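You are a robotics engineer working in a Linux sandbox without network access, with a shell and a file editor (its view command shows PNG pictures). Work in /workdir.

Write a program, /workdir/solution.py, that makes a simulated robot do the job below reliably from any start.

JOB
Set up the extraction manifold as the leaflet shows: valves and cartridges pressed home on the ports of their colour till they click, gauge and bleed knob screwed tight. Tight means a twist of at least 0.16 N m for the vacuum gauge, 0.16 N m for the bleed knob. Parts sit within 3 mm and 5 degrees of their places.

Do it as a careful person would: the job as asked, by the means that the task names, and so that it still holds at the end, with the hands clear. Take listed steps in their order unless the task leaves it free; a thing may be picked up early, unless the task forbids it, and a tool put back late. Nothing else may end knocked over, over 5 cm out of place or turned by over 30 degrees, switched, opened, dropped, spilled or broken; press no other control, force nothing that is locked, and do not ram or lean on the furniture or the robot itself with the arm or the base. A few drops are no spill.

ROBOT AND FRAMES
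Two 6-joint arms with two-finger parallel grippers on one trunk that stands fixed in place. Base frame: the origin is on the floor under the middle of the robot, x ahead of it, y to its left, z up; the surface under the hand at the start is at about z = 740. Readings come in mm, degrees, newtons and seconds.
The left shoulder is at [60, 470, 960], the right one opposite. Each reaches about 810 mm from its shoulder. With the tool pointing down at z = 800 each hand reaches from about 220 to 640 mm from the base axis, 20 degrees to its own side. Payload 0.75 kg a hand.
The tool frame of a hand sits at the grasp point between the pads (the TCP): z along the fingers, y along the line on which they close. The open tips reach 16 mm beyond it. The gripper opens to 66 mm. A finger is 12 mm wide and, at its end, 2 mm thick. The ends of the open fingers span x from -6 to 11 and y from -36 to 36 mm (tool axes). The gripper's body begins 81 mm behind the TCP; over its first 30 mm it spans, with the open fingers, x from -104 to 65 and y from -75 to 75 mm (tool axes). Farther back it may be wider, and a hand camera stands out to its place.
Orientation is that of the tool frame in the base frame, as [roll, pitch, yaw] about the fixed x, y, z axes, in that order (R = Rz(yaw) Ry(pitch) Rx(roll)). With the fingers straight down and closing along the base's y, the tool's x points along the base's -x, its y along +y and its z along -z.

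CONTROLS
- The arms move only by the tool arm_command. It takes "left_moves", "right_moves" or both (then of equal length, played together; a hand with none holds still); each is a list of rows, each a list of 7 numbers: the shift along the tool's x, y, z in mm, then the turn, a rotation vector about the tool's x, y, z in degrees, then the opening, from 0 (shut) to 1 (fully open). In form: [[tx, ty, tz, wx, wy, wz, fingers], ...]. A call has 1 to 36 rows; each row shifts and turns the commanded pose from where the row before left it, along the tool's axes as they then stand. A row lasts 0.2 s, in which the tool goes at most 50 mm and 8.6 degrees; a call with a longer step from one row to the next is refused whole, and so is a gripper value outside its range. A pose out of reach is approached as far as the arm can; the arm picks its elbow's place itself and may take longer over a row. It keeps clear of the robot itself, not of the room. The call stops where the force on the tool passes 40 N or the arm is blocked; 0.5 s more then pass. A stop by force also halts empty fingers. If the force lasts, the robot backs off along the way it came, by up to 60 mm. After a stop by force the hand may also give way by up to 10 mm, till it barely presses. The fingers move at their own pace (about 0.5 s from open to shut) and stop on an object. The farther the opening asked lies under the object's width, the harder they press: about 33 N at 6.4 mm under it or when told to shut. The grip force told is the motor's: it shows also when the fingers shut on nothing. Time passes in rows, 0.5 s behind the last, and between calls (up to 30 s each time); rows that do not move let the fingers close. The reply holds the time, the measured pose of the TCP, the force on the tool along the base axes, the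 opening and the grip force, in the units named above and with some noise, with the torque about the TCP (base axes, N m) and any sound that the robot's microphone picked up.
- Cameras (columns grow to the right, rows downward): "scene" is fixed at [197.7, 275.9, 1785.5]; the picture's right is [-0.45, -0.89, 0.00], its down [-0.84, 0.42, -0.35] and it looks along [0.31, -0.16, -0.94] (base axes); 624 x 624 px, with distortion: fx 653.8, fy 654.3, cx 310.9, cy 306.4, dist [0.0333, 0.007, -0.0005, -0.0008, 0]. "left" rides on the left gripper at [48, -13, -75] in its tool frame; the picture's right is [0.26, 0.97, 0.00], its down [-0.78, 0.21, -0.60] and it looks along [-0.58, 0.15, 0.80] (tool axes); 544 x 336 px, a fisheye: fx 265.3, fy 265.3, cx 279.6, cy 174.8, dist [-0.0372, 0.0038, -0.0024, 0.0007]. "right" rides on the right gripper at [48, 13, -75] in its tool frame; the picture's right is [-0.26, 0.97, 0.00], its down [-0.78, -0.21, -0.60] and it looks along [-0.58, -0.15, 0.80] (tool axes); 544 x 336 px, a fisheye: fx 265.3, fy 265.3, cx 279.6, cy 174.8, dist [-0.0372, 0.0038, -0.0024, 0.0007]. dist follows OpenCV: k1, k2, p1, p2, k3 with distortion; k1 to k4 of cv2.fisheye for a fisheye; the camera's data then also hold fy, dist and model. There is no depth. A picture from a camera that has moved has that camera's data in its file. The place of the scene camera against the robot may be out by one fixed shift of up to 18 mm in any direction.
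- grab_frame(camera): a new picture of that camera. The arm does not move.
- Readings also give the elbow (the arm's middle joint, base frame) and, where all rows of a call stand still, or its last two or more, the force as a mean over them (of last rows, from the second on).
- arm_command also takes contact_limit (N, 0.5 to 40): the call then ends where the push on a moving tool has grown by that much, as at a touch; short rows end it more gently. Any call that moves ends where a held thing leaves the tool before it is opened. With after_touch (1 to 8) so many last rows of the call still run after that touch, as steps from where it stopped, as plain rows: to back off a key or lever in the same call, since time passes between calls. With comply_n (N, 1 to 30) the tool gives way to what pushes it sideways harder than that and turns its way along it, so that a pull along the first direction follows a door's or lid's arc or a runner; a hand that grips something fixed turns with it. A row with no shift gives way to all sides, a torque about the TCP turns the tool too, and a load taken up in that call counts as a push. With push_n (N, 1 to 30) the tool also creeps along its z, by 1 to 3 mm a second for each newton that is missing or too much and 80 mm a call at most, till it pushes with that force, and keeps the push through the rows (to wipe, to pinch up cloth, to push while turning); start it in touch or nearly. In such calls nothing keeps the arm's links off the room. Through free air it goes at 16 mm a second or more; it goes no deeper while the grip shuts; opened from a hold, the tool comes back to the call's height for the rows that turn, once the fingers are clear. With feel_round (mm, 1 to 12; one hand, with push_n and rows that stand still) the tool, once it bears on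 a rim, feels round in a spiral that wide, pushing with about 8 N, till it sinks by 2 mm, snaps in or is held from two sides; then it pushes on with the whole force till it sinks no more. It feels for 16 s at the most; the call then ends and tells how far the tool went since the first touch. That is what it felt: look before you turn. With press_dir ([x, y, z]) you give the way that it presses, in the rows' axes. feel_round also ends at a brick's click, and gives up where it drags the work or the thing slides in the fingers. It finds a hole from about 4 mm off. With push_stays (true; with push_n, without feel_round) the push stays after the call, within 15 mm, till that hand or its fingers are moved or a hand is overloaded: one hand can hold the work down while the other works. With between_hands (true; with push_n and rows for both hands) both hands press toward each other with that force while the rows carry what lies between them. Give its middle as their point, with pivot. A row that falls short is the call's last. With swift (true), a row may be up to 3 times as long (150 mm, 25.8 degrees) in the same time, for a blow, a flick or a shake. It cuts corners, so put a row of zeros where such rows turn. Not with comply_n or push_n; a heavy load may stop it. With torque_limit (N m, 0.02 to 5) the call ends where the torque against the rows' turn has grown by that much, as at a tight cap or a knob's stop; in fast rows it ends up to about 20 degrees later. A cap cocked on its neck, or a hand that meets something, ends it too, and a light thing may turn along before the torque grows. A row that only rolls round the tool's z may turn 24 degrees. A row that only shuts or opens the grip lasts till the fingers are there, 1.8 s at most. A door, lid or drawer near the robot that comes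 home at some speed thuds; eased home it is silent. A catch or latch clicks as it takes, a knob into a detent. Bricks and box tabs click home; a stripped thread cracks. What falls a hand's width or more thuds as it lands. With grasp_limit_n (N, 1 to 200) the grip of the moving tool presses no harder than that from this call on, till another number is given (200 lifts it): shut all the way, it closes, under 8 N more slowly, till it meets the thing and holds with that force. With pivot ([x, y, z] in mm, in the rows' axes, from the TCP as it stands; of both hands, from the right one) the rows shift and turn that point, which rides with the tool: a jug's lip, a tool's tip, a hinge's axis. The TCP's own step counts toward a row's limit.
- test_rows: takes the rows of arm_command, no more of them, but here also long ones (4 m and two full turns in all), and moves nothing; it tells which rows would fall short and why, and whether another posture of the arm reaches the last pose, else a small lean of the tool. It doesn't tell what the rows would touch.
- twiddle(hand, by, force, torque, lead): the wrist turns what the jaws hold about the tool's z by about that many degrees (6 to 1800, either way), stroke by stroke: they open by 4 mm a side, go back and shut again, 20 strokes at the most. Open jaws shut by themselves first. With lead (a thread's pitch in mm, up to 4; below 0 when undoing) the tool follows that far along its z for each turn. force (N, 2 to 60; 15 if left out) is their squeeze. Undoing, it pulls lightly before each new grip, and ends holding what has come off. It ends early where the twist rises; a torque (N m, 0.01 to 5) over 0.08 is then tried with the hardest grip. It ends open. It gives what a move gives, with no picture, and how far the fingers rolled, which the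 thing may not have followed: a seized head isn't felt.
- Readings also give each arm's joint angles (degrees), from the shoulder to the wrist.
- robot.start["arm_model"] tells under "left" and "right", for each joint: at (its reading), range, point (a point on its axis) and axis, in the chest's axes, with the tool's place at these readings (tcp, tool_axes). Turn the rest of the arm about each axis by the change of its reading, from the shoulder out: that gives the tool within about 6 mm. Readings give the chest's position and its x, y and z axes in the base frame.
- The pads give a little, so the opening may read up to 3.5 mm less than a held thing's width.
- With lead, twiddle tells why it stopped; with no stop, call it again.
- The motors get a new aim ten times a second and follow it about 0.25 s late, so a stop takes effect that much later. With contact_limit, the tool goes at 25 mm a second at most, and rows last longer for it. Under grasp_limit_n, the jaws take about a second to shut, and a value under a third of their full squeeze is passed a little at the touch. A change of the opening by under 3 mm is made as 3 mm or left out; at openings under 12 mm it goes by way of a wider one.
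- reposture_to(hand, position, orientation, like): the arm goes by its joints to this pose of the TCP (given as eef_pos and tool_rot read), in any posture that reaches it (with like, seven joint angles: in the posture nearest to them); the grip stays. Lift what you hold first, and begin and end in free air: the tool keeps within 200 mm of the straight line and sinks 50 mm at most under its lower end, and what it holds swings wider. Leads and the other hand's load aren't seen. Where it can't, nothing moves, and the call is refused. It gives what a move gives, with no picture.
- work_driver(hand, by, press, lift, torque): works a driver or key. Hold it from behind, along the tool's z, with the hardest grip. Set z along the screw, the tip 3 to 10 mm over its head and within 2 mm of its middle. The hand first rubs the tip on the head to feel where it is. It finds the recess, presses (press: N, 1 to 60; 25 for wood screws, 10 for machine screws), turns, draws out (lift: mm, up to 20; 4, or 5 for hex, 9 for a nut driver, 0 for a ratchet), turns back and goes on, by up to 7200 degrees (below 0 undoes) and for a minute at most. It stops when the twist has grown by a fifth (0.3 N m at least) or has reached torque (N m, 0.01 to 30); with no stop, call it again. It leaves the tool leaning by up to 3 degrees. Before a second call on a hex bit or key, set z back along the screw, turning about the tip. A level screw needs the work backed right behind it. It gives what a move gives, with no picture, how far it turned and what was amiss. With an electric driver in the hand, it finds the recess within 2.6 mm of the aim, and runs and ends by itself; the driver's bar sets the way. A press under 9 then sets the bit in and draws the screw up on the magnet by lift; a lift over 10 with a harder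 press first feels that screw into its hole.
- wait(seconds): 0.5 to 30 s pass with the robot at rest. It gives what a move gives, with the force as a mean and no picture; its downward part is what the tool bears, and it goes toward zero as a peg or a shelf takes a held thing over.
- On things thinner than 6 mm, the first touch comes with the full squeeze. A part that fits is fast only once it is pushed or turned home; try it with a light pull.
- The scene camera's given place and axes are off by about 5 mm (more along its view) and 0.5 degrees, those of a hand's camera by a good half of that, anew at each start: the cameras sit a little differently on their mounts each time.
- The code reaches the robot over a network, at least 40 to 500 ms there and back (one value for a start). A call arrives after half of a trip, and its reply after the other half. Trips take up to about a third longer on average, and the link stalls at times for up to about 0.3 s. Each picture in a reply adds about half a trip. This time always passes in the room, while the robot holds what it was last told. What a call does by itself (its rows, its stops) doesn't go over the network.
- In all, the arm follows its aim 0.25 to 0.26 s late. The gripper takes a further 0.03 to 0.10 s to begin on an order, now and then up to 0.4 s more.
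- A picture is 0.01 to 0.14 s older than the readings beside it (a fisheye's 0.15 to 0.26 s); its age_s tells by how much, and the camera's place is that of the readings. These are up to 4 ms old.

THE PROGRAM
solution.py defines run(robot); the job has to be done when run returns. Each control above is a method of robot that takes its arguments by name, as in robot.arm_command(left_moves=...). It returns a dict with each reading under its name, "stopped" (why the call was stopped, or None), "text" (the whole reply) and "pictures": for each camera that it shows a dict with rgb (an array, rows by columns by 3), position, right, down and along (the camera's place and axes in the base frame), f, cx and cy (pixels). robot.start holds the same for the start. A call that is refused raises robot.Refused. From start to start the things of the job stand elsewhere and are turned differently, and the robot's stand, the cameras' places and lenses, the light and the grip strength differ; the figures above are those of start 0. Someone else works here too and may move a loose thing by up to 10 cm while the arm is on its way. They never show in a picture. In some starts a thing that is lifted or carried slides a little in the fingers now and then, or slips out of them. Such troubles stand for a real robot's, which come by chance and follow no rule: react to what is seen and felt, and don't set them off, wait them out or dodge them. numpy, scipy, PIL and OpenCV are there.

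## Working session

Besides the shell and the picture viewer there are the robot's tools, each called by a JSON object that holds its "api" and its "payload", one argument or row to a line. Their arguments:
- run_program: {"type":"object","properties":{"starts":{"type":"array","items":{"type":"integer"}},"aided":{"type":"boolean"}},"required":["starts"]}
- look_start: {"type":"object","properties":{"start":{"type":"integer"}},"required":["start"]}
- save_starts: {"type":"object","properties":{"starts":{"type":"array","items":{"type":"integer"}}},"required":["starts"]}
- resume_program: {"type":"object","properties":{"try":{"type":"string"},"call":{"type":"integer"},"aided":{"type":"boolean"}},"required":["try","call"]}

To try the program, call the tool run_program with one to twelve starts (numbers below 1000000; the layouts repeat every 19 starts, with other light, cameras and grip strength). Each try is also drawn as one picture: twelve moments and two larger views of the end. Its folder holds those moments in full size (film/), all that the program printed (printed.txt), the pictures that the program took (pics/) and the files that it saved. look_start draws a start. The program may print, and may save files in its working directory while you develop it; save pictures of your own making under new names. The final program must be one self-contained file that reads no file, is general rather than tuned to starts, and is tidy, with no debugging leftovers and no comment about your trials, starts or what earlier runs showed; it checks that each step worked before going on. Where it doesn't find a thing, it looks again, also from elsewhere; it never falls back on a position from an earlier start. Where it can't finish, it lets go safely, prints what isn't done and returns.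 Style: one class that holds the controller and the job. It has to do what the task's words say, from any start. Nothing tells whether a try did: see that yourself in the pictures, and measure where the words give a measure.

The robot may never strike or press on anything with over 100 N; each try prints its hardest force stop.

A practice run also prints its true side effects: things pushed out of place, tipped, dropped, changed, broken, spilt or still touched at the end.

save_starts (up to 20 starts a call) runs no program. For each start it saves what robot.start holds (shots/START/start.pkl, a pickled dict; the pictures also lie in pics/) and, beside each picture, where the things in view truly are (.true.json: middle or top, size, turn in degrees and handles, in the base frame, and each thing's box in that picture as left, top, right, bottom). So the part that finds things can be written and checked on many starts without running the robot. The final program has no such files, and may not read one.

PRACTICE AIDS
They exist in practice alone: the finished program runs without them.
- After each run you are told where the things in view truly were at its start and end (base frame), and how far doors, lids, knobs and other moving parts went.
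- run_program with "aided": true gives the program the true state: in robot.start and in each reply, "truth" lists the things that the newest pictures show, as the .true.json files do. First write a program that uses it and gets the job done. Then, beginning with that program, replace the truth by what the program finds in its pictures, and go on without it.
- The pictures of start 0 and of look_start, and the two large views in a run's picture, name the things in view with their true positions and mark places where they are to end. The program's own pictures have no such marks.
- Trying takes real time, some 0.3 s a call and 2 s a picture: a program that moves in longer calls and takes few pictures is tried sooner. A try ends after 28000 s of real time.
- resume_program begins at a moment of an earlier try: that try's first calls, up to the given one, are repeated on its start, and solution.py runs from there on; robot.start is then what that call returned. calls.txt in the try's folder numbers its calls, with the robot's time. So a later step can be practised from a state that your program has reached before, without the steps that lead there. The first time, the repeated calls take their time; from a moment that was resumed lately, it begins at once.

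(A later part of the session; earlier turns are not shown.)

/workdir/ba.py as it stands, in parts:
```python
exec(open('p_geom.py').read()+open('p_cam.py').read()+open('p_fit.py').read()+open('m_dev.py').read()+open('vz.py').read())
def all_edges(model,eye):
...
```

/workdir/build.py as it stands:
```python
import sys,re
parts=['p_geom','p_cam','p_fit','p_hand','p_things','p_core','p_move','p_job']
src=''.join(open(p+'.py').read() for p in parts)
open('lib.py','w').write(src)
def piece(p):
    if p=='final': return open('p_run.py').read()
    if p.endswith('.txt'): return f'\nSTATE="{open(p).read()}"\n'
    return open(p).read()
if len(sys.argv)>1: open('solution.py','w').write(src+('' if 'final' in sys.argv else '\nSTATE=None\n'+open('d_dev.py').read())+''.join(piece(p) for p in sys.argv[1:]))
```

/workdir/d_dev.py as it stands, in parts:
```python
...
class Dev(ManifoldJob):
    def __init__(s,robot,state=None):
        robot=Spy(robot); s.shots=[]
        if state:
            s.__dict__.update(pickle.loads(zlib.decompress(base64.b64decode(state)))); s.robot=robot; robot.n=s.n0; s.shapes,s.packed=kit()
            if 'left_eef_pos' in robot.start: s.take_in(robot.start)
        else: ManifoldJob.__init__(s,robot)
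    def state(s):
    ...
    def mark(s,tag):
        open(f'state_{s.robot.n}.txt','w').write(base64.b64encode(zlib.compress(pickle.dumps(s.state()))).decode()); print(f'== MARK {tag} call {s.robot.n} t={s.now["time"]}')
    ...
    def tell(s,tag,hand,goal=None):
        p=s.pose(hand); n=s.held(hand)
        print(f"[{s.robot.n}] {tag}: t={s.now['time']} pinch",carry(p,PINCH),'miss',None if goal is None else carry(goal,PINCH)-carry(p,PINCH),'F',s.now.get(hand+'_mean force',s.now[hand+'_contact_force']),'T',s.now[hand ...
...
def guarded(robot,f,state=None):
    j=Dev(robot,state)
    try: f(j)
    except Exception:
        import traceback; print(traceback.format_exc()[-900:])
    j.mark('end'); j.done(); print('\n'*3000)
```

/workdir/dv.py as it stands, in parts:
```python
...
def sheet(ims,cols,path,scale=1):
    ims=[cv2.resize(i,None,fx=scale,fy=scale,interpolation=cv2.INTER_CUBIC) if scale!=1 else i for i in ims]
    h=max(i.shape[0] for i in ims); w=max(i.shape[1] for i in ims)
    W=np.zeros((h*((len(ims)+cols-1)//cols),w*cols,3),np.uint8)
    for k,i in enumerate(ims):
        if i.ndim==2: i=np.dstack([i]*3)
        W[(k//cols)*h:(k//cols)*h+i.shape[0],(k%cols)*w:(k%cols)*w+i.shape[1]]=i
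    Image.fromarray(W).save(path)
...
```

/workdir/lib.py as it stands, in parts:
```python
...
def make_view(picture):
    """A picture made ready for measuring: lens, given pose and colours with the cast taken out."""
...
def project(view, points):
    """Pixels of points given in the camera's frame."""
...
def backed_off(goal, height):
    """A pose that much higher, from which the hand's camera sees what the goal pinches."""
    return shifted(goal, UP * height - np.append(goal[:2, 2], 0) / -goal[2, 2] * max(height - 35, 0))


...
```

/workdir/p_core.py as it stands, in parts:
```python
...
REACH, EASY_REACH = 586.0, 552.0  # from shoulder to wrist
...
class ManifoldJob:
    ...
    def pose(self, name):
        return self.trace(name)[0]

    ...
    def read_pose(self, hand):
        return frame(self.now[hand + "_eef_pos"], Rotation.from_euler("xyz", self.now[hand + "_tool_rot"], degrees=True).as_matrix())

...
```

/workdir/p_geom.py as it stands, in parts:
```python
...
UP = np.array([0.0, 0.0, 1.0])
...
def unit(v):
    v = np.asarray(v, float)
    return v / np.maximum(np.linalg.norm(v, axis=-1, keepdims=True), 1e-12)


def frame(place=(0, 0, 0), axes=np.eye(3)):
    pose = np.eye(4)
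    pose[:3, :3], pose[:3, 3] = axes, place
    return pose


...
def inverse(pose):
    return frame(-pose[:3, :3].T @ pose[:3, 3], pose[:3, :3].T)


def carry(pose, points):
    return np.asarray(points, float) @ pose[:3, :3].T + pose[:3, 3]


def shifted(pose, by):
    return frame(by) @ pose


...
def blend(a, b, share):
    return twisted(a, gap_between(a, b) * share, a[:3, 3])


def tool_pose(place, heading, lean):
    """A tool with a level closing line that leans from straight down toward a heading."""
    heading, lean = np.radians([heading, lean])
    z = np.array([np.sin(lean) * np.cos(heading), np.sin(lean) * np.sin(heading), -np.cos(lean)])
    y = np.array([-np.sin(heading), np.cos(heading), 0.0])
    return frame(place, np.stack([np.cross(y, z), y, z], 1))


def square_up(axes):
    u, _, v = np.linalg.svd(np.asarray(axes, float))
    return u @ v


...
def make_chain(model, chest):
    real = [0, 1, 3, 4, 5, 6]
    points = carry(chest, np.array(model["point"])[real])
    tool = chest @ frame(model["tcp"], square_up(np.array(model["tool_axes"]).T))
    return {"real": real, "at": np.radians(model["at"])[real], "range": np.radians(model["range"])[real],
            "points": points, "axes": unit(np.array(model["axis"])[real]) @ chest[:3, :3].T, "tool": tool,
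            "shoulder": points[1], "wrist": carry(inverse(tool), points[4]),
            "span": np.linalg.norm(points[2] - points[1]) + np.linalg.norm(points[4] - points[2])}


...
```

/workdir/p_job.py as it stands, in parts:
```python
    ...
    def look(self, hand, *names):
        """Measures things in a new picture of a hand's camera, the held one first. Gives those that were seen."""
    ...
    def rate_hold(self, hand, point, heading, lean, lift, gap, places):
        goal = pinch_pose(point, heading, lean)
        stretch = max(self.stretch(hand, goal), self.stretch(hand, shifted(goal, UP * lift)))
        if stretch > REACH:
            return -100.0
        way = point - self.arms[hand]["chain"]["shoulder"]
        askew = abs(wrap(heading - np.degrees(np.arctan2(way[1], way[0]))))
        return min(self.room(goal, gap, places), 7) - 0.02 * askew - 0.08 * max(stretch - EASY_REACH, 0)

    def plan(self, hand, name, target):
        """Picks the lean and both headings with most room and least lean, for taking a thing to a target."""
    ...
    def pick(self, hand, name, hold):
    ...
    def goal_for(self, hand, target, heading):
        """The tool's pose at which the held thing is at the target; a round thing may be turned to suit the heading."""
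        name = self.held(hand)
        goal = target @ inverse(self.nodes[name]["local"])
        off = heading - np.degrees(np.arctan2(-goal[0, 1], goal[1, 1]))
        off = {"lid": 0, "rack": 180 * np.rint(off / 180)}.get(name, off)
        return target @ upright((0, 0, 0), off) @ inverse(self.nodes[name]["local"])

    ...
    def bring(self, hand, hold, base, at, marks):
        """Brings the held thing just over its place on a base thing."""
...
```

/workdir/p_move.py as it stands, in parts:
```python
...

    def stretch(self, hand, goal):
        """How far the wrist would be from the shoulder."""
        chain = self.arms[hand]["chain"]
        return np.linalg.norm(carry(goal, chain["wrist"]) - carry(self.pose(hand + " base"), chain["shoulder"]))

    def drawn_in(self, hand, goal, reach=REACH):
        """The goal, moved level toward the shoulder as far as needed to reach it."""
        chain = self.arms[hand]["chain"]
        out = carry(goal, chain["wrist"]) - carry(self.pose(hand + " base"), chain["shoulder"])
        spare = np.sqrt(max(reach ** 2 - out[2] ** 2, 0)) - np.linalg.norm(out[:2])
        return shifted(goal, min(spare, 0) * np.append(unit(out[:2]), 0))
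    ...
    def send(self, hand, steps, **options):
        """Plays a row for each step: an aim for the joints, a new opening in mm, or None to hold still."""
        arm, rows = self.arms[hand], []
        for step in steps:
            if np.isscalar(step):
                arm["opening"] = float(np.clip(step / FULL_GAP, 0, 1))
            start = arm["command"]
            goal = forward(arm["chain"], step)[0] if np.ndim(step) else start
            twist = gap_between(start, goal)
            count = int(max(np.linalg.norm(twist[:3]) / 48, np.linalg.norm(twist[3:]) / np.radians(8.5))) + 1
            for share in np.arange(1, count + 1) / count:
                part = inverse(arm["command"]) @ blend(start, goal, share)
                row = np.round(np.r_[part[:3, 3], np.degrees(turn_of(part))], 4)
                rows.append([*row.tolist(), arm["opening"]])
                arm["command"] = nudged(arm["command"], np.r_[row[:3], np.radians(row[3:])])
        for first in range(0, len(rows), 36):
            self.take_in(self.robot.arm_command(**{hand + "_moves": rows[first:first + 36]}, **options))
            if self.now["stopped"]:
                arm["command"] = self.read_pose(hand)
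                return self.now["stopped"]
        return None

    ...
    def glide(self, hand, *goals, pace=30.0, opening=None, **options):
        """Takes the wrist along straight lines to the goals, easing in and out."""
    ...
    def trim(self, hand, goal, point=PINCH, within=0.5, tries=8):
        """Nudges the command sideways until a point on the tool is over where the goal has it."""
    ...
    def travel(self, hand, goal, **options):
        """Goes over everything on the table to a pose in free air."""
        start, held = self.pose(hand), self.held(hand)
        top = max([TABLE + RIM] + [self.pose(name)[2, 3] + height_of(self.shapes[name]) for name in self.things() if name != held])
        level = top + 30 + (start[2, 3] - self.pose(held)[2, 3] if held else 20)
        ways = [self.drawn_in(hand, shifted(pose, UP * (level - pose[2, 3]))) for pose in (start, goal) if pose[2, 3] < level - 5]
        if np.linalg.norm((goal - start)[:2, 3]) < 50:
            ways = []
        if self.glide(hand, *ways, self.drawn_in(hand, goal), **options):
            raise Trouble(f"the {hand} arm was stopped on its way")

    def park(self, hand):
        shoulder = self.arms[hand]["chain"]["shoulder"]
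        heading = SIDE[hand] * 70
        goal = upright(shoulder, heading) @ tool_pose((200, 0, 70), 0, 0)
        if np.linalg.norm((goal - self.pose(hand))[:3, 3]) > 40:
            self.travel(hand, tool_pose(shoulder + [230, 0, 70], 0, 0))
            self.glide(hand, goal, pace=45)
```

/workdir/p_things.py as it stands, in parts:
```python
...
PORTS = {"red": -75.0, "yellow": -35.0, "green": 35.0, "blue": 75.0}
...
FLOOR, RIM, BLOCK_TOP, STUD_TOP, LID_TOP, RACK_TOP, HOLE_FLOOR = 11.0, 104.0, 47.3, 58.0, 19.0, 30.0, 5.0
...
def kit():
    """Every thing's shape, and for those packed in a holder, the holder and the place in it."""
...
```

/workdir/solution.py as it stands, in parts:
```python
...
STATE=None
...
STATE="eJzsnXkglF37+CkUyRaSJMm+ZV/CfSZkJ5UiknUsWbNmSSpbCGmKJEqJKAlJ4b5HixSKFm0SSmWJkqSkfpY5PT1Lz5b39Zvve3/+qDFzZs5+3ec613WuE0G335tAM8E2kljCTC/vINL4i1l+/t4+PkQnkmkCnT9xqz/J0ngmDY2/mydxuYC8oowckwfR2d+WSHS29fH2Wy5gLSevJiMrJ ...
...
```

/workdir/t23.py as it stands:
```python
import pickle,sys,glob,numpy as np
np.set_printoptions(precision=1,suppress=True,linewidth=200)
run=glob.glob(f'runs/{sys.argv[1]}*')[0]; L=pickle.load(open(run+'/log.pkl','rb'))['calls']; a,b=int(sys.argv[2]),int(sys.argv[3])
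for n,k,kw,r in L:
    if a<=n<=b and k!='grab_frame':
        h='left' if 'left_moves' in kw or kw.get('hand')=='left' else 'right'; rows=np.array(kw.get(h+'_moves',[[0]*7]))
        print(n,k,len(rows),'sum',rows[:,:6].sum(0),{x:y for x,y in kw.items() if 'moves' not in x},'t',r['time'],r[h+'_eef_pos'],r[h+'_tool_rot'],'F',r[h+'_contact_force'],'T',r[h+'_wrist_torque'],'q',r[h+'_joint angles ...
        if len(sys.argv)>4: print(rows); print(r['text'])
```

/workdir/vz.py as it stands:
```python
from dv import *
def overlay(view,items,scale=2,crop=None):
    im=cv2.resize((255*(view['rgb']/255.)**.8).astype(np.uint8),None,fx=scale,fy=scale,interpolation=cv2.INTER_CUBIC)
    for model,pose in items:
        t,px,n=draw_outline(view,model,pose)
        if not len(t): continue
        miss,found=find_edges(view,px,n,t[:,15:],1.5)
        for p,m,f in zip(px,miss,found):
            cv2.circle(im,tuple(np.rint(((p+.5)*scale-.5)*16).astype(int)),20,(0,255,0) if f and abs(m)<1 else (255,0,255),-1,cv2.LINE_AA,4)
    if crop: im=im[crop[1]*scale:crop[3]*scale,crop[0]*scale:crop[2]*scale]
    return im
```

```bash
cd /workdir; grep -v '^$' runs/017_start0/printed.txt | tail -60 | cut -c1-230
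```

```text
plan lid {'at': 31.0, 'width': 13.0, 'lean': 40.0, 'lift': 20.0, 'drop': 20.0, 'from': 90.0, 'to': 0.2, 'score': 10.0}
  [16] left  tank: ok 0.94/256/s2 [ 4.  -7.7 -1.2] [-1.9  0.9  0.6] 
  [18] left  tank: ok 0.93/208/s0 [ 0.2 -0.4  0. ] [ 0. -0.  0.] 
  [20] left  tank: ok 0.97/180/s9 [-1.6 -0.2 -1.2] [0.2 0.2 0.1] 
  [22] left  lid: ok 0.99/228/s2 [-1.4 -2.4 -3.1] [ 0.1  0.5 -0.1] 
  [24] left  lid: ok 0.98/246/s1 [-0.2  0.4 -0.2] [ 0.2 -0.   0. ] 
  [26] left  lid: ok 0.96/244/s0 [ 0.  -0.   0.2] [ 0.1 -0.   0. ] 
  [28] left  lid: ok 0.76/161/s4 [0.1 0.6 0.3] [ 0.1 -0.1 -0. ] 
  [37] left  lid: ok 0.86/176/s5 0.86/174/s1 [ 0.3 -0.4  0.6] [-0.  -0.5  0.3] true [739.0, 364.0, 760.0] yaw -97.0 tilt 0 z [740.0, 780.0] est-true [-2.2  5.1 -0.6]
  [39] left  lid: ok 0.83/169/s0 0.84/172/s0 [ 0. -0.  0.] [ 0.  -0.1 -0. ] true [740.0, 365.0, 782.0] yaw -97.0 tilt 0 z [761.0, 802.0] est-true [-2.   4.4 -0.8]
[39] picked: t=69.8 pinch [737.6 369.4 790.8] miss None F [2.3, 0.0, -6.1] T [0.02, -0.01, -0.02] gap 13.7 33.1
== MARK picked call 39 t=69.8
  [41] left  lid: ok 0.80/161/s0 0.81/164/s0 [0. 0. 0.] [ 0.   0.  -0.1] true [514.0, 70.0, 942.0] yaw -91.0 tilt 1 z [920.0, 963.0] est-true [-0.1  3.2 -1.5]
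  [41] left  tank: ok 1.00/21/s0 [ 0.4 -0.4 -0.1] [-0. -0. -0.] 
  [43] left  lid: ok 0.78/158/s0 0.80/162/s0 [ 0.  0. -0.] [ 0.   0.  -0.1] true [535.0, 67.0, 880.0] yaw -90.0 tilt 1 z [859.0, 902.0] est-true [-0.   4.2 -0.8]
  [43] left  tank: ok 1.00/24/s0 [-0.1  0.1  0.2] [0. 0. 0.] 
== MARK brought call 43 t=81.5
[51] trim: t=90.2 pinch [534.6  74.1 886.6] miss [ 0.3 -0.2 -1. ] F [-5.5, 6.9, -4.8] T [-0.13, -0.07, -0.12] gap 13.7 32.8
[52] z12: t=92.6 pinch [534.4  73.9 882.5] miss [ 0.4  0.  -4.8] F [-8.1, 9.2, -3.9] T [-0.04, 0.01, -0.04] gap 13.7 33.0
  [53] left  lid: ok 0.78/158/s0 0.78/159/s0 [ 0.  0. -0.] [ 0.   0.  -0.1] true [535.0, 70.0, 874.0] yaw -90.0 tilt 1 z [852.0, 895.0] est-true [-0.4  3.3 -1.7]
  [53] left  tank: ok 1.00/17/s0 [-0.   0.   0.1] [-0.  0.  0.] 
[54] z6: t=95.9 pinch [535.5  73.6 872.4] miss [-0.7  0.4 -0.8] F [4.2, -4.3, -2.7] T [0.07, 0.14, 0.12] gap 13.7 33.0
  [55] left  lid: ok 0.79/160/s0 0.78/159/s0 [ 0.  0. -0.] [-0.  0. -0.] true [536.0, 69.0, 863.0] yaw -90.0 tilt 0 z [842.0, 884.0] est-true [-0.2  4.4 -1.1]
  [55] left  tank: ok 1.00/18/s0 [ 0. -0.  0.] [-0. -0.  0.] 
[56] z0: t=99.2 pinch [535.5  73.5 867.4] miss [-0.8  0.4 -1.8] F [-1.9, 2.6, -3.7] T [-0.18, 0.01, -0.11] gap 13.7 33.0
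  [57] left  lid: ok 0.79/160/s0 0.79/159/s0 [ 0.  0. -0.] [ 0.  0. -0.] true [536.0, 69.0, 858.0] yaw -90.0 tilt 0 z [838.0, 879.0] est-true [-0.1  4.3 -1. ]
  [57] left  tank: FAIL None [0. 0. 0.] [0. 0. 0.] 
[58] z-5: t=102.4 pinch [536.   73.1 867. ] miss [-1.2  0.8 -6.4] F [-5.4, 5.9, -0.5] T [-0.25, -0.09, -0.17] gap 13.7 33.5
  [59] left  lid: ok 0.79/159/s2 0.80/161/s0 [-0.1  0.1  0. ] [0.2 0.  0. ] true [536.0, 69.0, 858.0] yaw -90.0 tilt 0 z [838.0, 878.0] est-true [ 0.   3.6 -1.5]
  [59] left  tank: FAIL None [0. 0. 0.] [0. 0. 0.] 
  [63] left  tank: FAIL None [0. 0. 0.] [0. 0. 0.] 
  [63] left  lid: ok 0.98/192/s1 [-0.6  0.2 -1.2] [-0.2  0.6  0.2] 
[ 1.   1.3 96.9] true [536.0, 69.0, 858.0] yaw -90.0 tilt 0 z [838.0, 878.0] est-true [ 0.5  3.8 -1.1]
== MARK lid on call 63 t=111.0
plan blue valve {'at': 21.0, 'width': 16.5, 'lean': 36.0, 'lift': 20.0, 'drop': 20.0, 'from': 140.1, 'to': 45.0, 'score': 5.3}
  [67] right tray: ok 0.97/573/s0 [-1.6 -4.6 -4.6] [-0.6  0.8 -0.3] 
  [69] right tray: ok 0.94/530/s1 [0.4 0.4 0.2] [ 0.  -0.   0.1] 
  [71] right tray: ok 0.87/356/s0 [ 0.1  0.1 -0. ] [ 0.  -0.  -0.1] 
   [72] t=140.8 stopped=None ["right hand out of reach, approached as far as the arm can: row 4 (row 4: the arm can't take that pose from this posture; short by 7.0 mm and 2.0 degrees)"]
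  [73] right tray: ok 0.81/296/s3 [-0.7  0.8 -0.4] [0.1 0.  0. ] 
   [74] t=142.4 stopped=None ["right hand out of reach, approached as far as the arm can: row 1 (row 1: the arm can't take that pose from this posture; short by 9.0 mm and 3.0 degrees)"]
  [81] right blue valve: ok 0.56/18/s1 0.85/28/s1 [-0.9 -0.1  1.7] [ 1.3  0.8 -0. ] true [479.0, -226.0, 765.0] yaw -110.0 tilt 0 z [749.0, 780.0] est-true [0.4 5.6 0.5]
  [83] right blue valve: ok 0.85/28/s0 0.85/28/s0 [-0.1  0.   0.1] [ 0.1 -0.1  0. ] true [472.0, -231.0, 777.0] yaw -110.0 tilt 2 z [761.0, 793.0] est-true [0.3 5.5 1.5]
[83] picked: t=153.7 pinch [ 474.  -224.7  785.7] miss None F [-0.5, 0.2, -2.9] T [0.03, -0.13, 0.01] gap 15.8 33.0
== MARK picked call 83 t=153.7
  [85] right blue valve: ok 0.76/25/s0 0.76/25/s0 [ 0.1  0.1 -0.1] [0.  0.1 0. ] true [524.0, -15.0, 931.0] yaw -95.0 tilt 2 z [915.0, 947.0] est-true [-2.4  3.3  2.7]
  [85] right lid: ok 0.89/230/s2 [-2.9 -0.8  1.4] [-0.   0.3 -0.2] 
  [87] right blue valve: FAIL 0.58/19/s0 0.61/20/s0 [0. 0. 0.] [0. 0. 0.] true [534.0, -8.0, 872.0] yaw -96.0 tilt 2 z [856.0, 888.0] est-true [-1.5  3.1  1.7]
  [87] right lid: ok 0.81/105/s2 [-0.5  0.3  0.7] [-0.1  0.1 -0. ] 
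== MARK brought call 87 t=163.5
== MARK end call 87 t=163.5
```

```bash
cd /workdir && python3 t23.py 017 66 87 | cut -c1-250; python3 t23.py 017 72 72 v; python3 show.py 017 43 57 63 67 71 73 81 85 87 s=0.9 c=3
```

```text
66 arm_command 33 sum [-46.4 452.9 253.  -31.5 -26.4 -96.4] {} t 131.4 [439.6, -245.7, 875.4] [179.9, 36.2, -149.9] F [2.0, 0.4, 0.8] T [-0.1, 0.26, -0.03] q [30.7, 9.5, 0.0, 124.7, -1.8, 9.6, 2.2] 65.9 None
68 arm_command 10 sum [ 2.9 -2.2 57.5  0.3  1.   0.1] {} t 135.2 [466.6, -231.9, 825.1] [-179.7, 35.1, -150.1] F [3.1, 2.4, 0.2] T [-0.15, 0.26, -0.03] q [30.6, 21.1, 0.0, 118.9, -7.8, 4.9, 8.3] 65.9 None
70 arm_command 8 sum [ 5.  -0.2 26.   0.  -0.  -0. ] {} t 138.5 [476.5, -225.9, 802.1] [-179.9, 35.0, -150.1] F [-1.4, -1.2, -0.8] T [0.2, -0.22, 0.0] q [30.5, 26.1, 0.0, 116.3, -10.2, 2.7, 10.6] 29.0 None
72 arm_command 9 sum [ 8.4  0.5 19.7 -0.1 -1.6  0.1] {} t 140.8 [476.5, -227.0, 791.9] [-179.9, 35.1, -149.8] F [0.5, 1.8, 3.6] T [-0.16, 0.22, -0.05] q [30.3, 27.5, 0.0, 116.6, -15.1, 0.8, 15.1] 29.0 None
74 arm_command 7 sum [10.   2.7  2.2 -0.4  2.3 -0.1] {} t 142.4 [475.5, -229.2, 790.8] [-179.7, 34.5, -150.0] F [-0.1, -0.1, 1.0] T [0.17, -0.16, 0.0] q [30.3, 27.6, 0.0, 116.6, -16.4, 1.4, 16.6] 29.0 None
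75 arm_command 7 sum [-0.9  0.3  2.3  0.3 -0.7 -0.1] {} t 144.6 [472.5, -228.0, 781.4] [-179.7, 33.7, -149.6] F [0.4, 1.2, -0.3] T [-0.22, 0.23, -0.11] q [30.6, 28.8, 0.0, 116.5, -23.7, 1.1, 23.9] 29.0 None
76 arm_command 6 sum [ 7.2  1.7  1.7 -0.4  1.6 -0.1] {} t 146.7 [467.0, -229.6, 777.7] [180.0, 32.4, -149.5] F [1.4, 1.0, -0.7] T [0.06, -0.19, 0.05] q [30.6, 28.8, 0.0, 116.9, -0.7, 1.9, 0.8] 29.0 None
77 arm_command 1 sum [-4.7 -0.6  3.4 -0.  -0.   0. ] {} t 147.6 [471.9, -227.5, 781.5] [179.9, 32.7, -149.5] F [-6.2, -4.3, 2.0] T [0.05, -0.25, 0.04] q [30.4, 28.8, 0.0, 115.9, 3.3, 2.6, -3.4] 29.0 None
78 arm_command 1 sum [-2.1 -0.2  1.6 -0.1 -0.1  0. ] {} t 148.6 [474.6, -226.4, 781.2] [179.8, 32.7, -149.6] F [-7.6, -3.3, 2.7] T [0.09, -0.28, 0.04] q [30.3, 29.1, 0.0, 115.2, 4.8, 2.9, -4.9] 29.0 None
79 arm_command 1 sum [-0.7  0.   0.5 -0.1 -0.   0. ] {} t 149.6 [476.1, -225.8, 780.8] [179.8, 32.8, -149.6] F [-7.3, -4.2, 3.6] T [0.07, -0.23, -0.02] q [30.3, 29.4, 0.0, 114.8, 5.3, 3.1, -5.4] 29.0 None
80 arm_command 1 sum [0. 0. 0. 0. 0. 0.] {} t 150.7 [476.4, -225.4, 780.6] [179.7, 32.8, -149.6] F [-4.3, -1.7, 4.7] T [-0.14, 0.24, 0.06] q [30.3, 29.5, 0.0, 114.7, 6.7, 3.0, -6.8] 15.8 None
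82 arm_command 8 sum [ -6.2   0.2 -21.6  -0.3   2.3  -0.6] {} t 153.7 [470.5, -230.2, 793.4] [179.7, 29.7, -149.5] F [-0.5, 0.2, -2.9] T [0.03, -0.13, 0.01] q [30.1, 26.9, 0.0, 114.3, 3.6, 9.2, -4.0] 15.8 None
84 arm_command 22 sum [-226.   136.2  -56.3   -5.7   -0.8  -12.5] {} t 159.5 [523.7, -16.9, 947.6] [-178.9, 29.9, -134.6] F [-8.8, -8.7, -3.7] T [0.11, -0.18, 0.03] q [44.5, 43.4, 0.0, 49.7, -0.8, 57.0, -0.4] 15.8 None
86 arm_command 11 sum [16.   0.9 54.2  0.1 -0.3  0.1] {} t 163.5 [532.9, -9.6, 888.3] [-178.9, 30.4, -134.9] F [-2.2, -3.0, 0.0] T [0.1, -0.16, 0.01] q [44.5, 48.4, 0.0, 52.0, -1.1, 49.3, 0.1] 15.8 None
72 arm_command 9 sum [ 8.4  0.5 19.7 -0.1 -1.6  0.1] {} t 140.8 [476.5, -227.0, 791.9] [-179.9, 35.1, -149.8] F [0.5, 1.8, 3.6] T [-0.16, 0.22, -0.05] q [30.3, 27.5, 0.0, 116.6, -15.1, 0.8, 15.1] 29.0 None
[[ 9.3  0.8  5.5 -0.3  1.2 -0.   0.4]
 [ 1.7 -0.2  2.4  0.1 -0.   0.   0.4]
 [ 3.1 -1.   4.6  0.3 -0.2  0.   0.4]
 [-4.9  0.6  5.3  0.  -1.8 -0.   0.4]
 [ 2.8  0.8  4.5 -0.2 -0.2  0.   0.4]
 [ 1.6 -0.3  2.3 -0.  -0.   0.1  0.4]
 [ 0.   0.   0.   0.   0.   0.   0.4]
 [ 0.   0.   0.   0.   0.   0.   0.4]
 [-5.1 -0.3 -4.9 -0.  -0.6 -0.   0.4]]
time: 140.8
left_eef_pos: [132.5, 658.6, 1030.9]
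left_tool_rot: [-179.3, -0.3, -109.0]
left_contact_force: [-0.7, 0.1, -0.7]
left_wrist_torque: [0.06, -0.01, -0.03]
left_finger_gap: 65.5
left_grasp_force: 0.1
left_joint angles: [-69.6, -29.6, 0.0, 123.3, 0.7, 86.6, 1.3]
left_elbow: [26.8, 380.1, 1250.0]
right_eef_pos: [476.5, -227.0, 791.9]
right_tool_rot: [-179.9, 35.1, -149.8]
right_contact_force: [0.5, 1.8, 3.6]
right_wrist_torque: [-0.16, 0.22, -0.05]
right_finger_gap: 29.0
right_grasp_force: 0.1
right_joint angles: [30.3, 27.5, 0.0, 116.6, -15.1, 0.8, 15.1]
right_elbow: [224.8, -373.1, 1197.9]
right hand out of reach, approached as far as the arm can: row 4 (row 4: the arm can't take that pose from this posture; short by 7.0 mm and 2.0 degrees)
right joints allow a turn about the tool's z of: [190.0, -320.0]
chest position: [0.0, 0.1, 960.0]
chest axes: [[1.0, 0.0, 0.0], [0.0, 1.0, 0.0], [0.0, 0.0, 1.0]]
```

View /workdir/v/a.png

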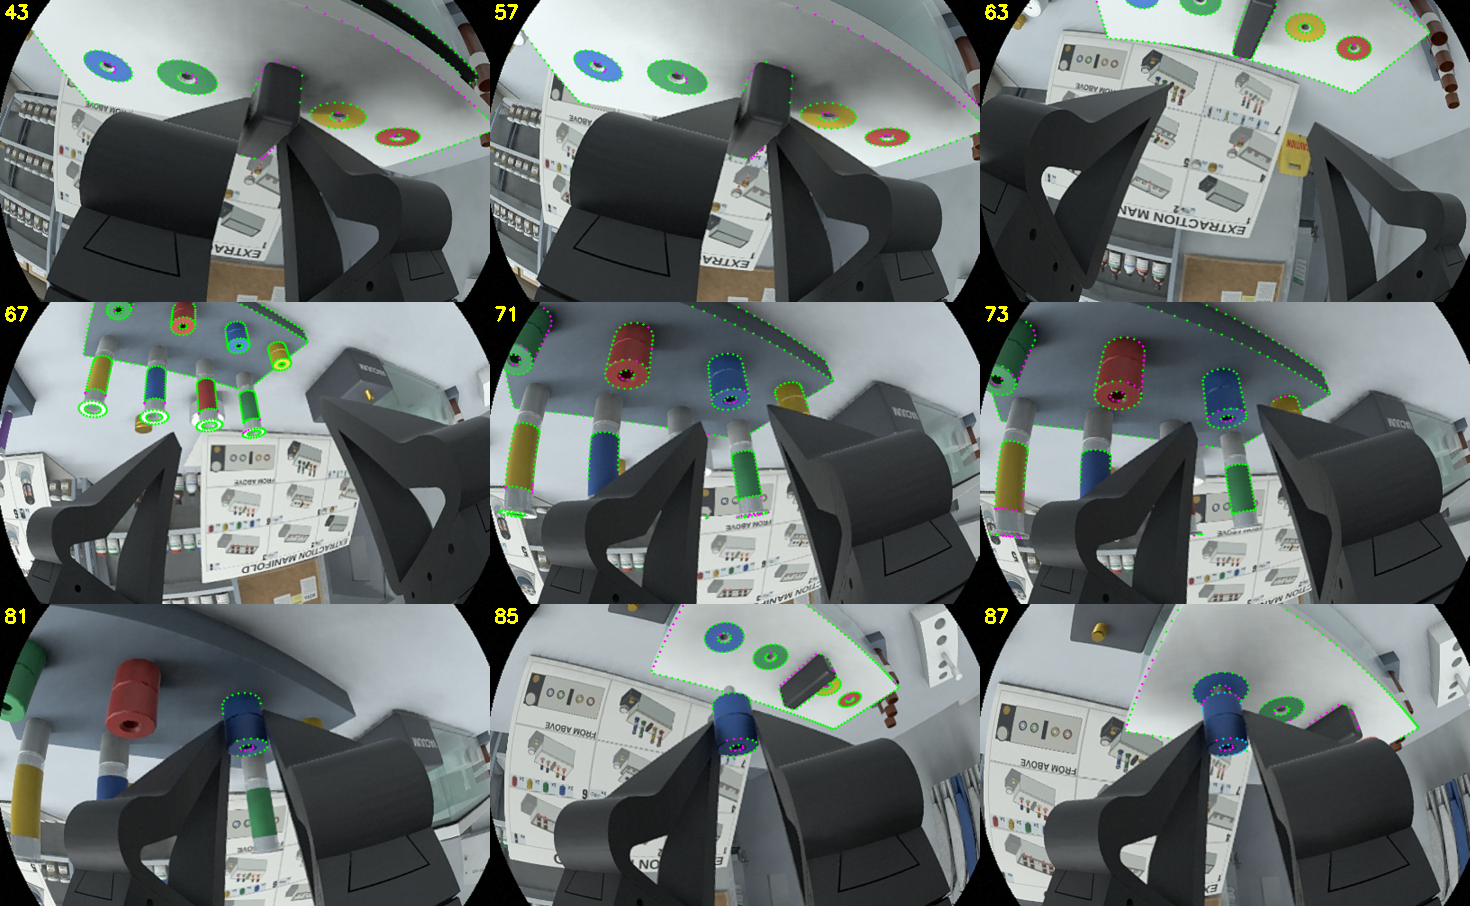

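```bash
cd /workdir && python3 - <<'E'
s=open('p_geom.py').read()
s=s.replace('''            "span": np.linalg.norm(points[2] - points[1]) + np.linalg.norm(points[4] - points[2])}''','''            "links": (np.linalg.norm(points[2] - points[1]), np.linalg.norm(points[4] - points[2]))}''')
open('p_geom.py','w').write(s)
s=open('p_move.py').read()
s=s.replace('''    def stretch(self, hand, goal):
        """How far the wrist would be from the shoulder."""
        chain = self.arms[hand]["chain"]
        return np.linalg.norm(carry(goal, chain["wrist"]) - carry(self.pose(hand + " base"), chain["shoulder"]))

    def drawn_in(self, hand, goal, reach=REACH):
        """The goal, moved level toward the shoulder as far as needed to reach it."""
        chain = self.arms[hand]["chain"]
        out = carry(goal, chain["wrist"]) - carry(self.pose(hand + " base"), chain["shoulder"])
''','''    def outreach(self, hand, goal):
        """The way from the shoulder to where the wrist would be."""
        chain = self.arms[hand]["chain"]
        return carry(goal, chain["wrist"]) - carry(self.nodes[hand + " base"]["local"], chain["shoulder"])

    def stretch(self, hand, goal):
        return np.linalg.norm(self.outreach(hand, goal))

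    def bend(self, hand, goal):
        """How many degrees the tool would be off the forearm's line, or off the side where the wrist flips."""
        out, (upper, fore) = self.outreach(hand, goal), self.arms[hand]["chain"]["links"]
        far, ahead = np.linalg.norm(out), unit(out * [1, 1, 0])
        slope = np.arcsin(out[2] / far) - np.arccos(min((far ** 2 + fore ** 2 - upper ** 2) / (2 * far * fore), 1))
        under = goal[:3, 2] @ (np.sin(slope) * ahead - np.cos(slope) * UP)
        aside = abs(goal[:3, 2] @ np.cross(UP, ahead))
        return np.degrees(np.arcsin(min(np.hypot(under, aside) if under > 0 else max(aside + 0.3 * under, 0), 1)))

    def drawn_in(self, hand, goal, reach=REACH):
        """The goal, moved level toward the shoulder as far as needed to reach it."""
        out = self.outreach(hand, goal)
''')
s=s.replace('''            if self.now["stopped"]:
                arm["command"] = self.read_pose(hand)
                return self.now["stopped"]
''','''            if self.now["stopped"] or "out of reach" in self.now["text"]:
                arm["command"] = self.read_pose(hand)
                return self.now["stopped"] or "out of reach"
''')
s=s.replace('''        if np.linalg.norm((goal - start)[:2, 3]) < 50:
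            ways = []
''','''        if np.linalg.norm((goal - start)[:2, 3]) < 50:
            ways = []
        ends = [shifted(pose, UP * max(level - pose[2, 3], 0)) for pose in (start, goal)]
        if min(self.bend(hand, blend(*ends, share)) for share in np.linspace(0.1, 0.9, 9)) < 10:
            middle = blend(*ends, 0.5)
            ways = [ends[0], tool_pose(middle[:3, 3], heading_of(middle), 0), ends[1]]
''')
open('p_move.py','w').write(s)
s=open('p_geom.py').read()
s=s.replace('''def square_up(''','''def heading_of(tool):
    return float(np.degrees(np.arctan2(-tool[0, 1], tool[1, 1])))


def square_up(''')
open('p_geom.py','w').write(s)
s=open('p_job.py').read()
s=s.replace('''        if stretch > REACH:
            return -100.0
''','''        bend = min(self.bend(hand, backed_off(goal, height)) for height in (0, 60, 120))
        if stretch > REACH or bend < 11:
            return -100.0
''').replace('''- 0.08 * max(stretch - EASY_REACH, 0)''','''- 0.08 * max(stretch - EASY_REACH, 0) - 0.25 * max(22 - bend, 0)''').replace("np.degrees(np.arctan2(-goal[0, 1], goal[1, 1]))","heading_of(goal)")
open('p_job.py','w').write(s)
s=open('d_dev.py').read()
s=s.replace("s.shapes,s.packed=kit()\n","s.shapes,s.packed=kit()\n            for a in s.arms.values(): p=a['chain']['points']; a['chain']['links']=(np.linalg.norm(p[2]-p[1]),np.linalg.norm(p[4]-p[2]))\n")
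open('d_dev.py','w').write(s)
E
cat > x8.py <<'E'
def job(j):
    j.park('left'); h='right'
    n='blue valve'; at=(PORTS['blue'],0,LID_TOP)
    hold=j.plan(h,n,j.pose('lid')@frame(at)); j.pick(h,n,hold); j.tell('picked',h); j.mark('picked')
    hold['drop']=12
    goal=j.bring(h,hold,'lid',at,['lid']); j.mark('brought')
    tip=j.nodes[n]['local'][:3,3]
    j.glide(h,goal(4),pace=4); j.look(h,'lid'); j.trim(h,goal(4),tip,within=.5); j.tell('trim',h,goal(4)); j.look(h,'lid'); j.mark('over')
    for z in (-3,-8,-13,-18,-24):
        st=j.glide(h,goal(z),pace=3)
        j.tell(f'z{z}',h,goal(z)); j.look(h,'lid'); print('   in lid',(inverse(j.pose('lid'))@j.pose(n))[:3,3])
        if st: break
def run(robot): guarded(robot,job,STATE)
E
python3 build.py runs/017_start0/state_63.txt x8.py
```

```text
(no output)
```

{"api": "resume_program", "payload": {
  "try": "017_start0",
  "call": 63,
  "aided": true
}}

```text
start 0: the program ran to its end; ended at 189 s after 40 calls; force stops 0; side effects: sp valve blue is still touched; picture: runs/018_start0/film.png
truly, at the start (base frame, mm): vial rack middle [391.0, 325.0, 781.0], turned -103.0 degrees; amber vial middle [555.0, 358.0, 782.0], turned -115.0 degrees; amber vial middle [536.0, 317.0, 782.0], turned -115.0 degrees; amber vial middle [517.0, 275.0, 782.0], turned -115.0 degrees; amber vial middle [497.0, 233.0, 782.0], turned -115.0 degrees; manifold lid middle [739.0, 365.0, 760.0], turned -97.0 degrees; flow valve middle [463.0, -269.0, 764.0], turned -110.0 degrees; flow valve middle [495.0, -183.0, 764.0], turned -110.0 degrees; flow valve middle [447.0, -312.0, 764.0], turned -110.0 degrees; flow valve middle [479.0, -226.0, 764.0], turned -110.0 degrees; extraction cartridge middle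 [526.0, -243.0, 786.0], turned -110.0 degrees; extraction cartridge middle [494.0, -329.0, 787.0], turned -110.0 degrees; extraction cartridge middle [542.0, -200.0, 786.0], turned -110.0 degrees; extraction cartridge middle [510.0, -286.0, 787.0], turned -110.0 degrees; vacuum gauge middle [613.0, -227.0, 757.0], turned -79.0 degrees; bleed knob middle [661.0, -311.0, 750.0], turned -106.0 degrees
truly, at the end (base frame, mm): vial rack middle [391.0, 325.0, 781.0], turned -103.0 degrees; amber vial middle [555.0, 358.0, 782.0], turned -115.0 degrees; amber vial middle [536.0, 317.0, 782.0], turned -115.0 degrees; amber vial middle [517.0, 275.0, 782.0], turned -115.0 degrees; amber vial middle [497.0, 233.0, 782.0], turned -115.0 degrees; manifold lid middle [535.0, 69.0, 858.0], turned -90.0 degrees; flow valve middle [495.0, -183.0, 764.0], turned -110.0 degrees; flow valve middle [539.0, -2.0, 868.0], turned -62.0 degrees; extraction cartridge middle [526.0, -243.0, 787.0], turned -110.0 degrees; extraction cartridge middle [494.0, -329.0, 787.0], turned -110.0 degrees; extraction cartridge middle [542.0, -200.0, 786.0], turned -110.0 degrees; extraction cartridge middle [510.0, -286.0, 787.0], turned -110.0 degrees; vacuum gauge middle [613.0, -227.0, 757.0], turned -79.0 degrees; bleed knob middle [661.0, -311.0, 750.0], turned -106.0 degrees; glass vacuum tank middle [535.0, 40.0, 792.0], turned -90.0 degrees; leaflet middle [819.0, -20.0, 873.0], turned -96.0 degrees
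```

```bash
cd /workdir; grep -v '^$' runs/018_start0/printed.txt | tail -60 | cut -c1-230
```

```text
plan blue valve {'at': 21.0, 'width': 16.5, 'lean': 40.0, 'lift': 20.0, 'drop': 20.0, 'from': 110.1, 'to': 45.0, 'score': 7.6}
  [67] right tray: ok 0.98/642/s1 [ 6.3 -6.8  1.4] [-0.5 -0.8 -1. ] 
  [69] right tray: ok 0.94/511/s0 [0.6 0.3 0.4] [ 0.  -0.1  0. ] 
  [71] right tray: ok 0.86/381/s1 [-0.1  0.4  0.2] [ 0.  -0.1 -0. ] 
  [73] right tray: ok 0.83/255/s1 [0.4 0.2 0.1] [-0.   0.1  0.1] 
  [80] right blue valve: ok 0.58/19/s0 0.89/31/s1 [-1.2  0.6  1. ] [ 1.3 -1.  -0.1] true [479.0, -225.0, 765.0] yaw -110.0 tilt 0 z [749.0, 780.0] est-true [0.9 4.2 0.3]
  [82] right blue valve: ok 0.86/30/s0 0.86/30/s0 [-0.2  0.   0.1] [ 0.  -0.1  0. ] true [480.0, -225.0, 785.0] yaw -110.0 tilt 0 z [770.0, 801.0] est-true [0.  4.7 0.9]
[82] picked: t=152.2 pinch [ 482.1 -220.4  791.1] miss None F [0.5, -0.6, -2.0] T [0.19, 0.07, 0.21] gap 16.0 32.6
== MARK picked call 82 t=152.2
  [84] right blue valve: ok 0.88/30/s0 0.88/30/s0 [-0.1 -0.  -0. ] [0.  0.  0.1] true [522.0, -18.0, 942.0] yaw -65.0 tilt 2 z [926.0, 958.0] est-true [-0.4  3.9  0.5]
  [84] right lid: ok 0.95/238/s0 [-1.4  0.3  0.1] [-0.   0.2 -0. ] 
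  [86] right blue valve: ok 0.82/28/s0 0.82/28/s0 [-0. -0. -0.] [-0.  0.  0.] true [537.0, -3.0, 884.0] yaw -66.0 tilt 2 z [868.0, 900.0] est-true [ 0.6  2.4 -0. ]
  [86] right lid: ok 0.84/166/s1 [-0.4 -0.2 -0. ] [0. 0. 0.] 
== MARK brought call 86 t=162.2
  [88] right blue valve: ok 0.85/29/s0 0.84/27/s0 [ 0.  0. -0.] [-0.  0.  0.] true [538.0, -6.0, 875.0] yaw -65.0 tilt 2 z [860.0, 891.0] est-true [0.4 3.1 0.8]
  [88] right lid: ok 0.84/138/s0 [-0.1  0.1  0.1] [-0.  0. -0.] 
[92] trim: t=169.9 pinch [539.5  -0.1 881.8] miss [-0.2 -0.1 -0.8] F [5.6, 4.8, 0.9] T [-0.07, 0.12, 0.02] gap 16.0 32.7
  [93] right blue valve: ok 0.85/29/s0 0.88/28/s0 [-0.  0. -0.] [-0.  0.  0.] true [537.0, -5.0, 876.0] yaw -66.0 tilt 2 z [860.0, 892.0] est-true [0.7 3.3 0.2]
  [93] right lid: ok 0.82/141/s0 [-0.1  0.1 -0.1] [-0.  0.  0.] 
== MARK over call 93 t=169.9
[94] z-3: t=173.2 pinch [540.   -0.1 877. ] miss [-0.7 -0.2 -3. ] F [-3.1, -1.4, 0.6] T [0.23, -0.2, 0.04] gap 16.0 33.2
  [95] right blue valve: ok 0.79/27/s0 0.81/26/s0 [ 0.  0. -0.] [-0.  0.  0.] true [538.0, -5.0, 871.0] yaw -66.0 tilt 2 z [855.0, 887.0] est-true [0.  3.1 0.2]
  [95] right lid: ok 0.81/124/s2 [-0.3 -0.2 -0.3] [-0.  0.  0.] 
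   in lid [74.8  0.6 18.7]
[96] z-8: t=176.4 pinch [540.4   0.3 876.9] miss [-1.1 -0.7 -7.9] F [2.7, 2.6, 5.7] T [-0.02, 0.12, -0.01] gap 16.0 32.7
  [97] right blue valve: ok 0.71/24/s0 0.79/26/s0 [-0. -0. -0.] [-0.  0. -0.] true [538.0, -4.0, 871.0] yaw -66.0 tilt 3 z [855.0, 887.0] est-true [0.9 2.6 0.6]
  [97] right lid: ok 0.81/124/s6 [0.4 0.3 0.4] [ 0.  0. -0.] 
   in lid [74.6  1.  18.4]
[98] z-13: t=179.9 pinch [540.8   1.2 876.6] miss [ -1.5  -1.4 -12.6] F [-11.6, -10.5, 4.8] T [0.07, -0.16, -0.01] gap 16.0 33.0
  [99] right blue valve: ok 0.50/17/s0 0.74/25/s1 [-0.9 -0.8  0. ] [-2.1  2.6 -0. ] true [538.0, -4.0, 871.0] yaw -66.0 tilt 5 z [854.0, 887.0] est-true [0.8 3.5 0.2]
  [99] right lid: ok 0.79/122/s2 [-0.2  0.3  0.1] [-0.  0.  0.] 
   in lid [74.3  0.7 18.3]
[100] z-18: t=184.1 pinch [543.7   3.9 875.8] miss [ -4.3  -4.1 -16.6] F [1.3, 0.5, 10.5] T [0.05, 0.05, -0.03] gap 16.0 32.8
  [101] right blue valve: FAIL 0.26/9/s0 0.46/16/s0 [0. 0. 0.] [0. 0. 0.] true [540.0, -2.0, 871.0] yaw -63.0 tilt 14 z [853.0, 889.0] est-true [ 2.1  4.5 -1. ]
  [101] right lid: ok 0.81/143/s0 [ 0.1  0.2 -0.1] [-0.  0.  0.] 
   in lid [70.5  4.7 17.3]
[102] z-24: t=188.7 pinch [544.3   4.5 875.7] miss [ -4.9  -4.6 -22.5] F [6.5, 6.8, 15.1] T [-0.09, 0.03, 0.02] gap 16.0 32.8
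  [103] right blue valve: FAIL 0.24/8/s0 0.32/11/s1 [0. 0. 0.] [0. 0. 0.] true [539.0, -2.0, 868.0] yaw -62.0 tilt 22 z [850.0, 887.0] est-true [ 2.4  4.7 -0.6]
  [103] right lid: FAIL 0.59/102/s44 [0. 0. 0.] [0. 0. 0.] true [535.0, 69.0, 858.0] yaw -90.0 tilt 0 z [838.0, 878.0] est-true [ 2.6  4.2 -0.8]
   in lid [70.1  4.1 14.5]
== MARK end call 103 t=188.7
```

```bash
cd /workdir && python3 show.py 018 84 86 93 95 99 103 s=3.2 crop=190,40,340,200 c=3
```

```text
(no output)
```

View /workdir/v/a.png

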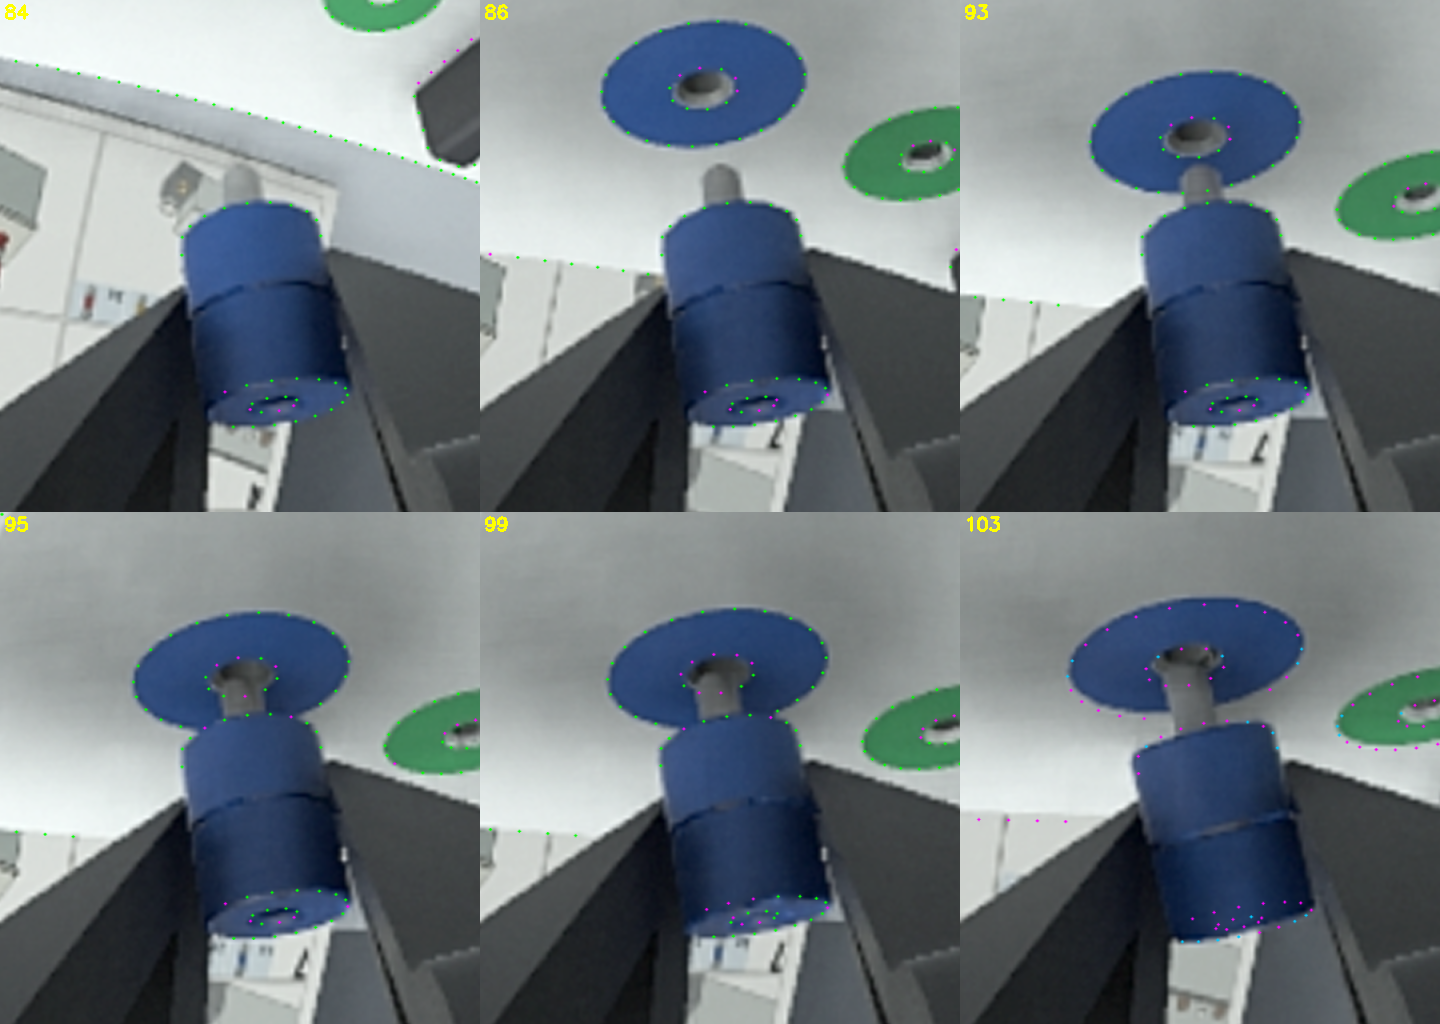

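```bash
cd /workdir && cat > t25.py <<'E'
import pickle,zlib,glob,sys
from lib import *
from dv import sheet
class J(ManifoldJob):
    def __init__(s,state): s.__dict__.update(pickle.loads(zlib.decompress(state))); s.shapes,s.packed=kit()
def shot(run,n):
    L=pickle.load(open(glob.glob(f'runs/{run}*')[0]+'/log.pkl','rb'))['shots']; x=[x for x in L if x['n']==n][0]
    v=x['view']; v['image']=make_view(dict(rgb=v['rgb'],right=[1,0,0],down=[0,1,0],along=[0,0,1],position=[0,0,0],f=1,cx=0,cy=0))['image']; v['pose']=np.eye(4)
    return x,v,{i[0]:i[2] for i in x['items']}
def flat(v,pose,c,z,w,sc):
    xs=np.arange(-w,w,1/sc); X,Y=np.meshgrid(xs,-xs); P=np.stack([X+c[0],Y+c[1],0*X+z],-1)
    uv=project(v,carry(pose,P)).astype(np.float32); im=cv2.remap(v['rgb'],uv[...,0],uv[...,1],cv2.INTER_CUBIC)
    im=(255*(im/255.)**.8).astype(np.uint8)
    for k in range(-int(w),int(w)+1):
        p=int((k+w)*sc); cv2.line(im,(p,0),(p,8 if k%5 else 18),(255,255,0)); cv2.line(im,(0,p),(8 if k%5 else 18,p),(255,255,0))
    cv2.drawMarker(im,(int(w*sc),int(w*sc)),(255,0,255),0,8); return im
def side(v,pose,z0,z1,w,sc):
    eye=inverse(pose)[:3,3]; a=unit(np.cross(UP,eye)); X,Z=np.meshgrid(np.arange(-w,w,1/sc),np.arange(z1,z0,-1/sc)); P=X[...,None]*a+Z[...,None]*UP
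    uv=project(v,carry(pose,P)).astype(np.float32); im=cv2.remap(v['rgb'],uv[...,0],uv[...,1],cv2.INTER_CUBIC); im=(255*(im/255.)**.7).astype(np.uint8)
    for k in range(-int(w),int(w)+1): p=int((k+w)*sc); cv2.line(im,(p,0),(p,8 if k%5 else 18),(255,255,0)); cv2.line(im,(p,len(im)),(p,len(im)-(8 if k%5 else 18)),(255,255,0))
    for k in range(int(z0),int(z1)+1): p=int((z1-k)*sc); cv2.line(im,(0,p),(8 if k%5 else 18,p),(255,255,0))
    print('eye',eye.round(1),'elev',np.degrees(np.arctan2(eye[2],np.hypot(*eye[:2]))).round(1)); return im
if __name__=='__main__':
    ims=[]
    for r,n,c in (('015',26,-35),('015',28,35),('015',33,35),('018',86,75),('018',93,75),('018',95,75),('018',99,75),('018',103,75)):
        x,v,P=shot(r,n); ims.append(flat(v,P['lid'],(c,0),19,9,19)); print((inverse(P['lid'])[:3,3]-[c,0,19]).round())
    sheet(ims,4,'v/a.png')
E
python3 t25.py
```

```text
[ 51. -75.  96.]
[-18. -75.  68.]
[-19. -78.  68.]
[ 49. -73.  71.]
[ 50. -73.  62.]
[ 50. -72.  57.]
[ 50. -72.  55.]
[ 48. -70.  46.]
```

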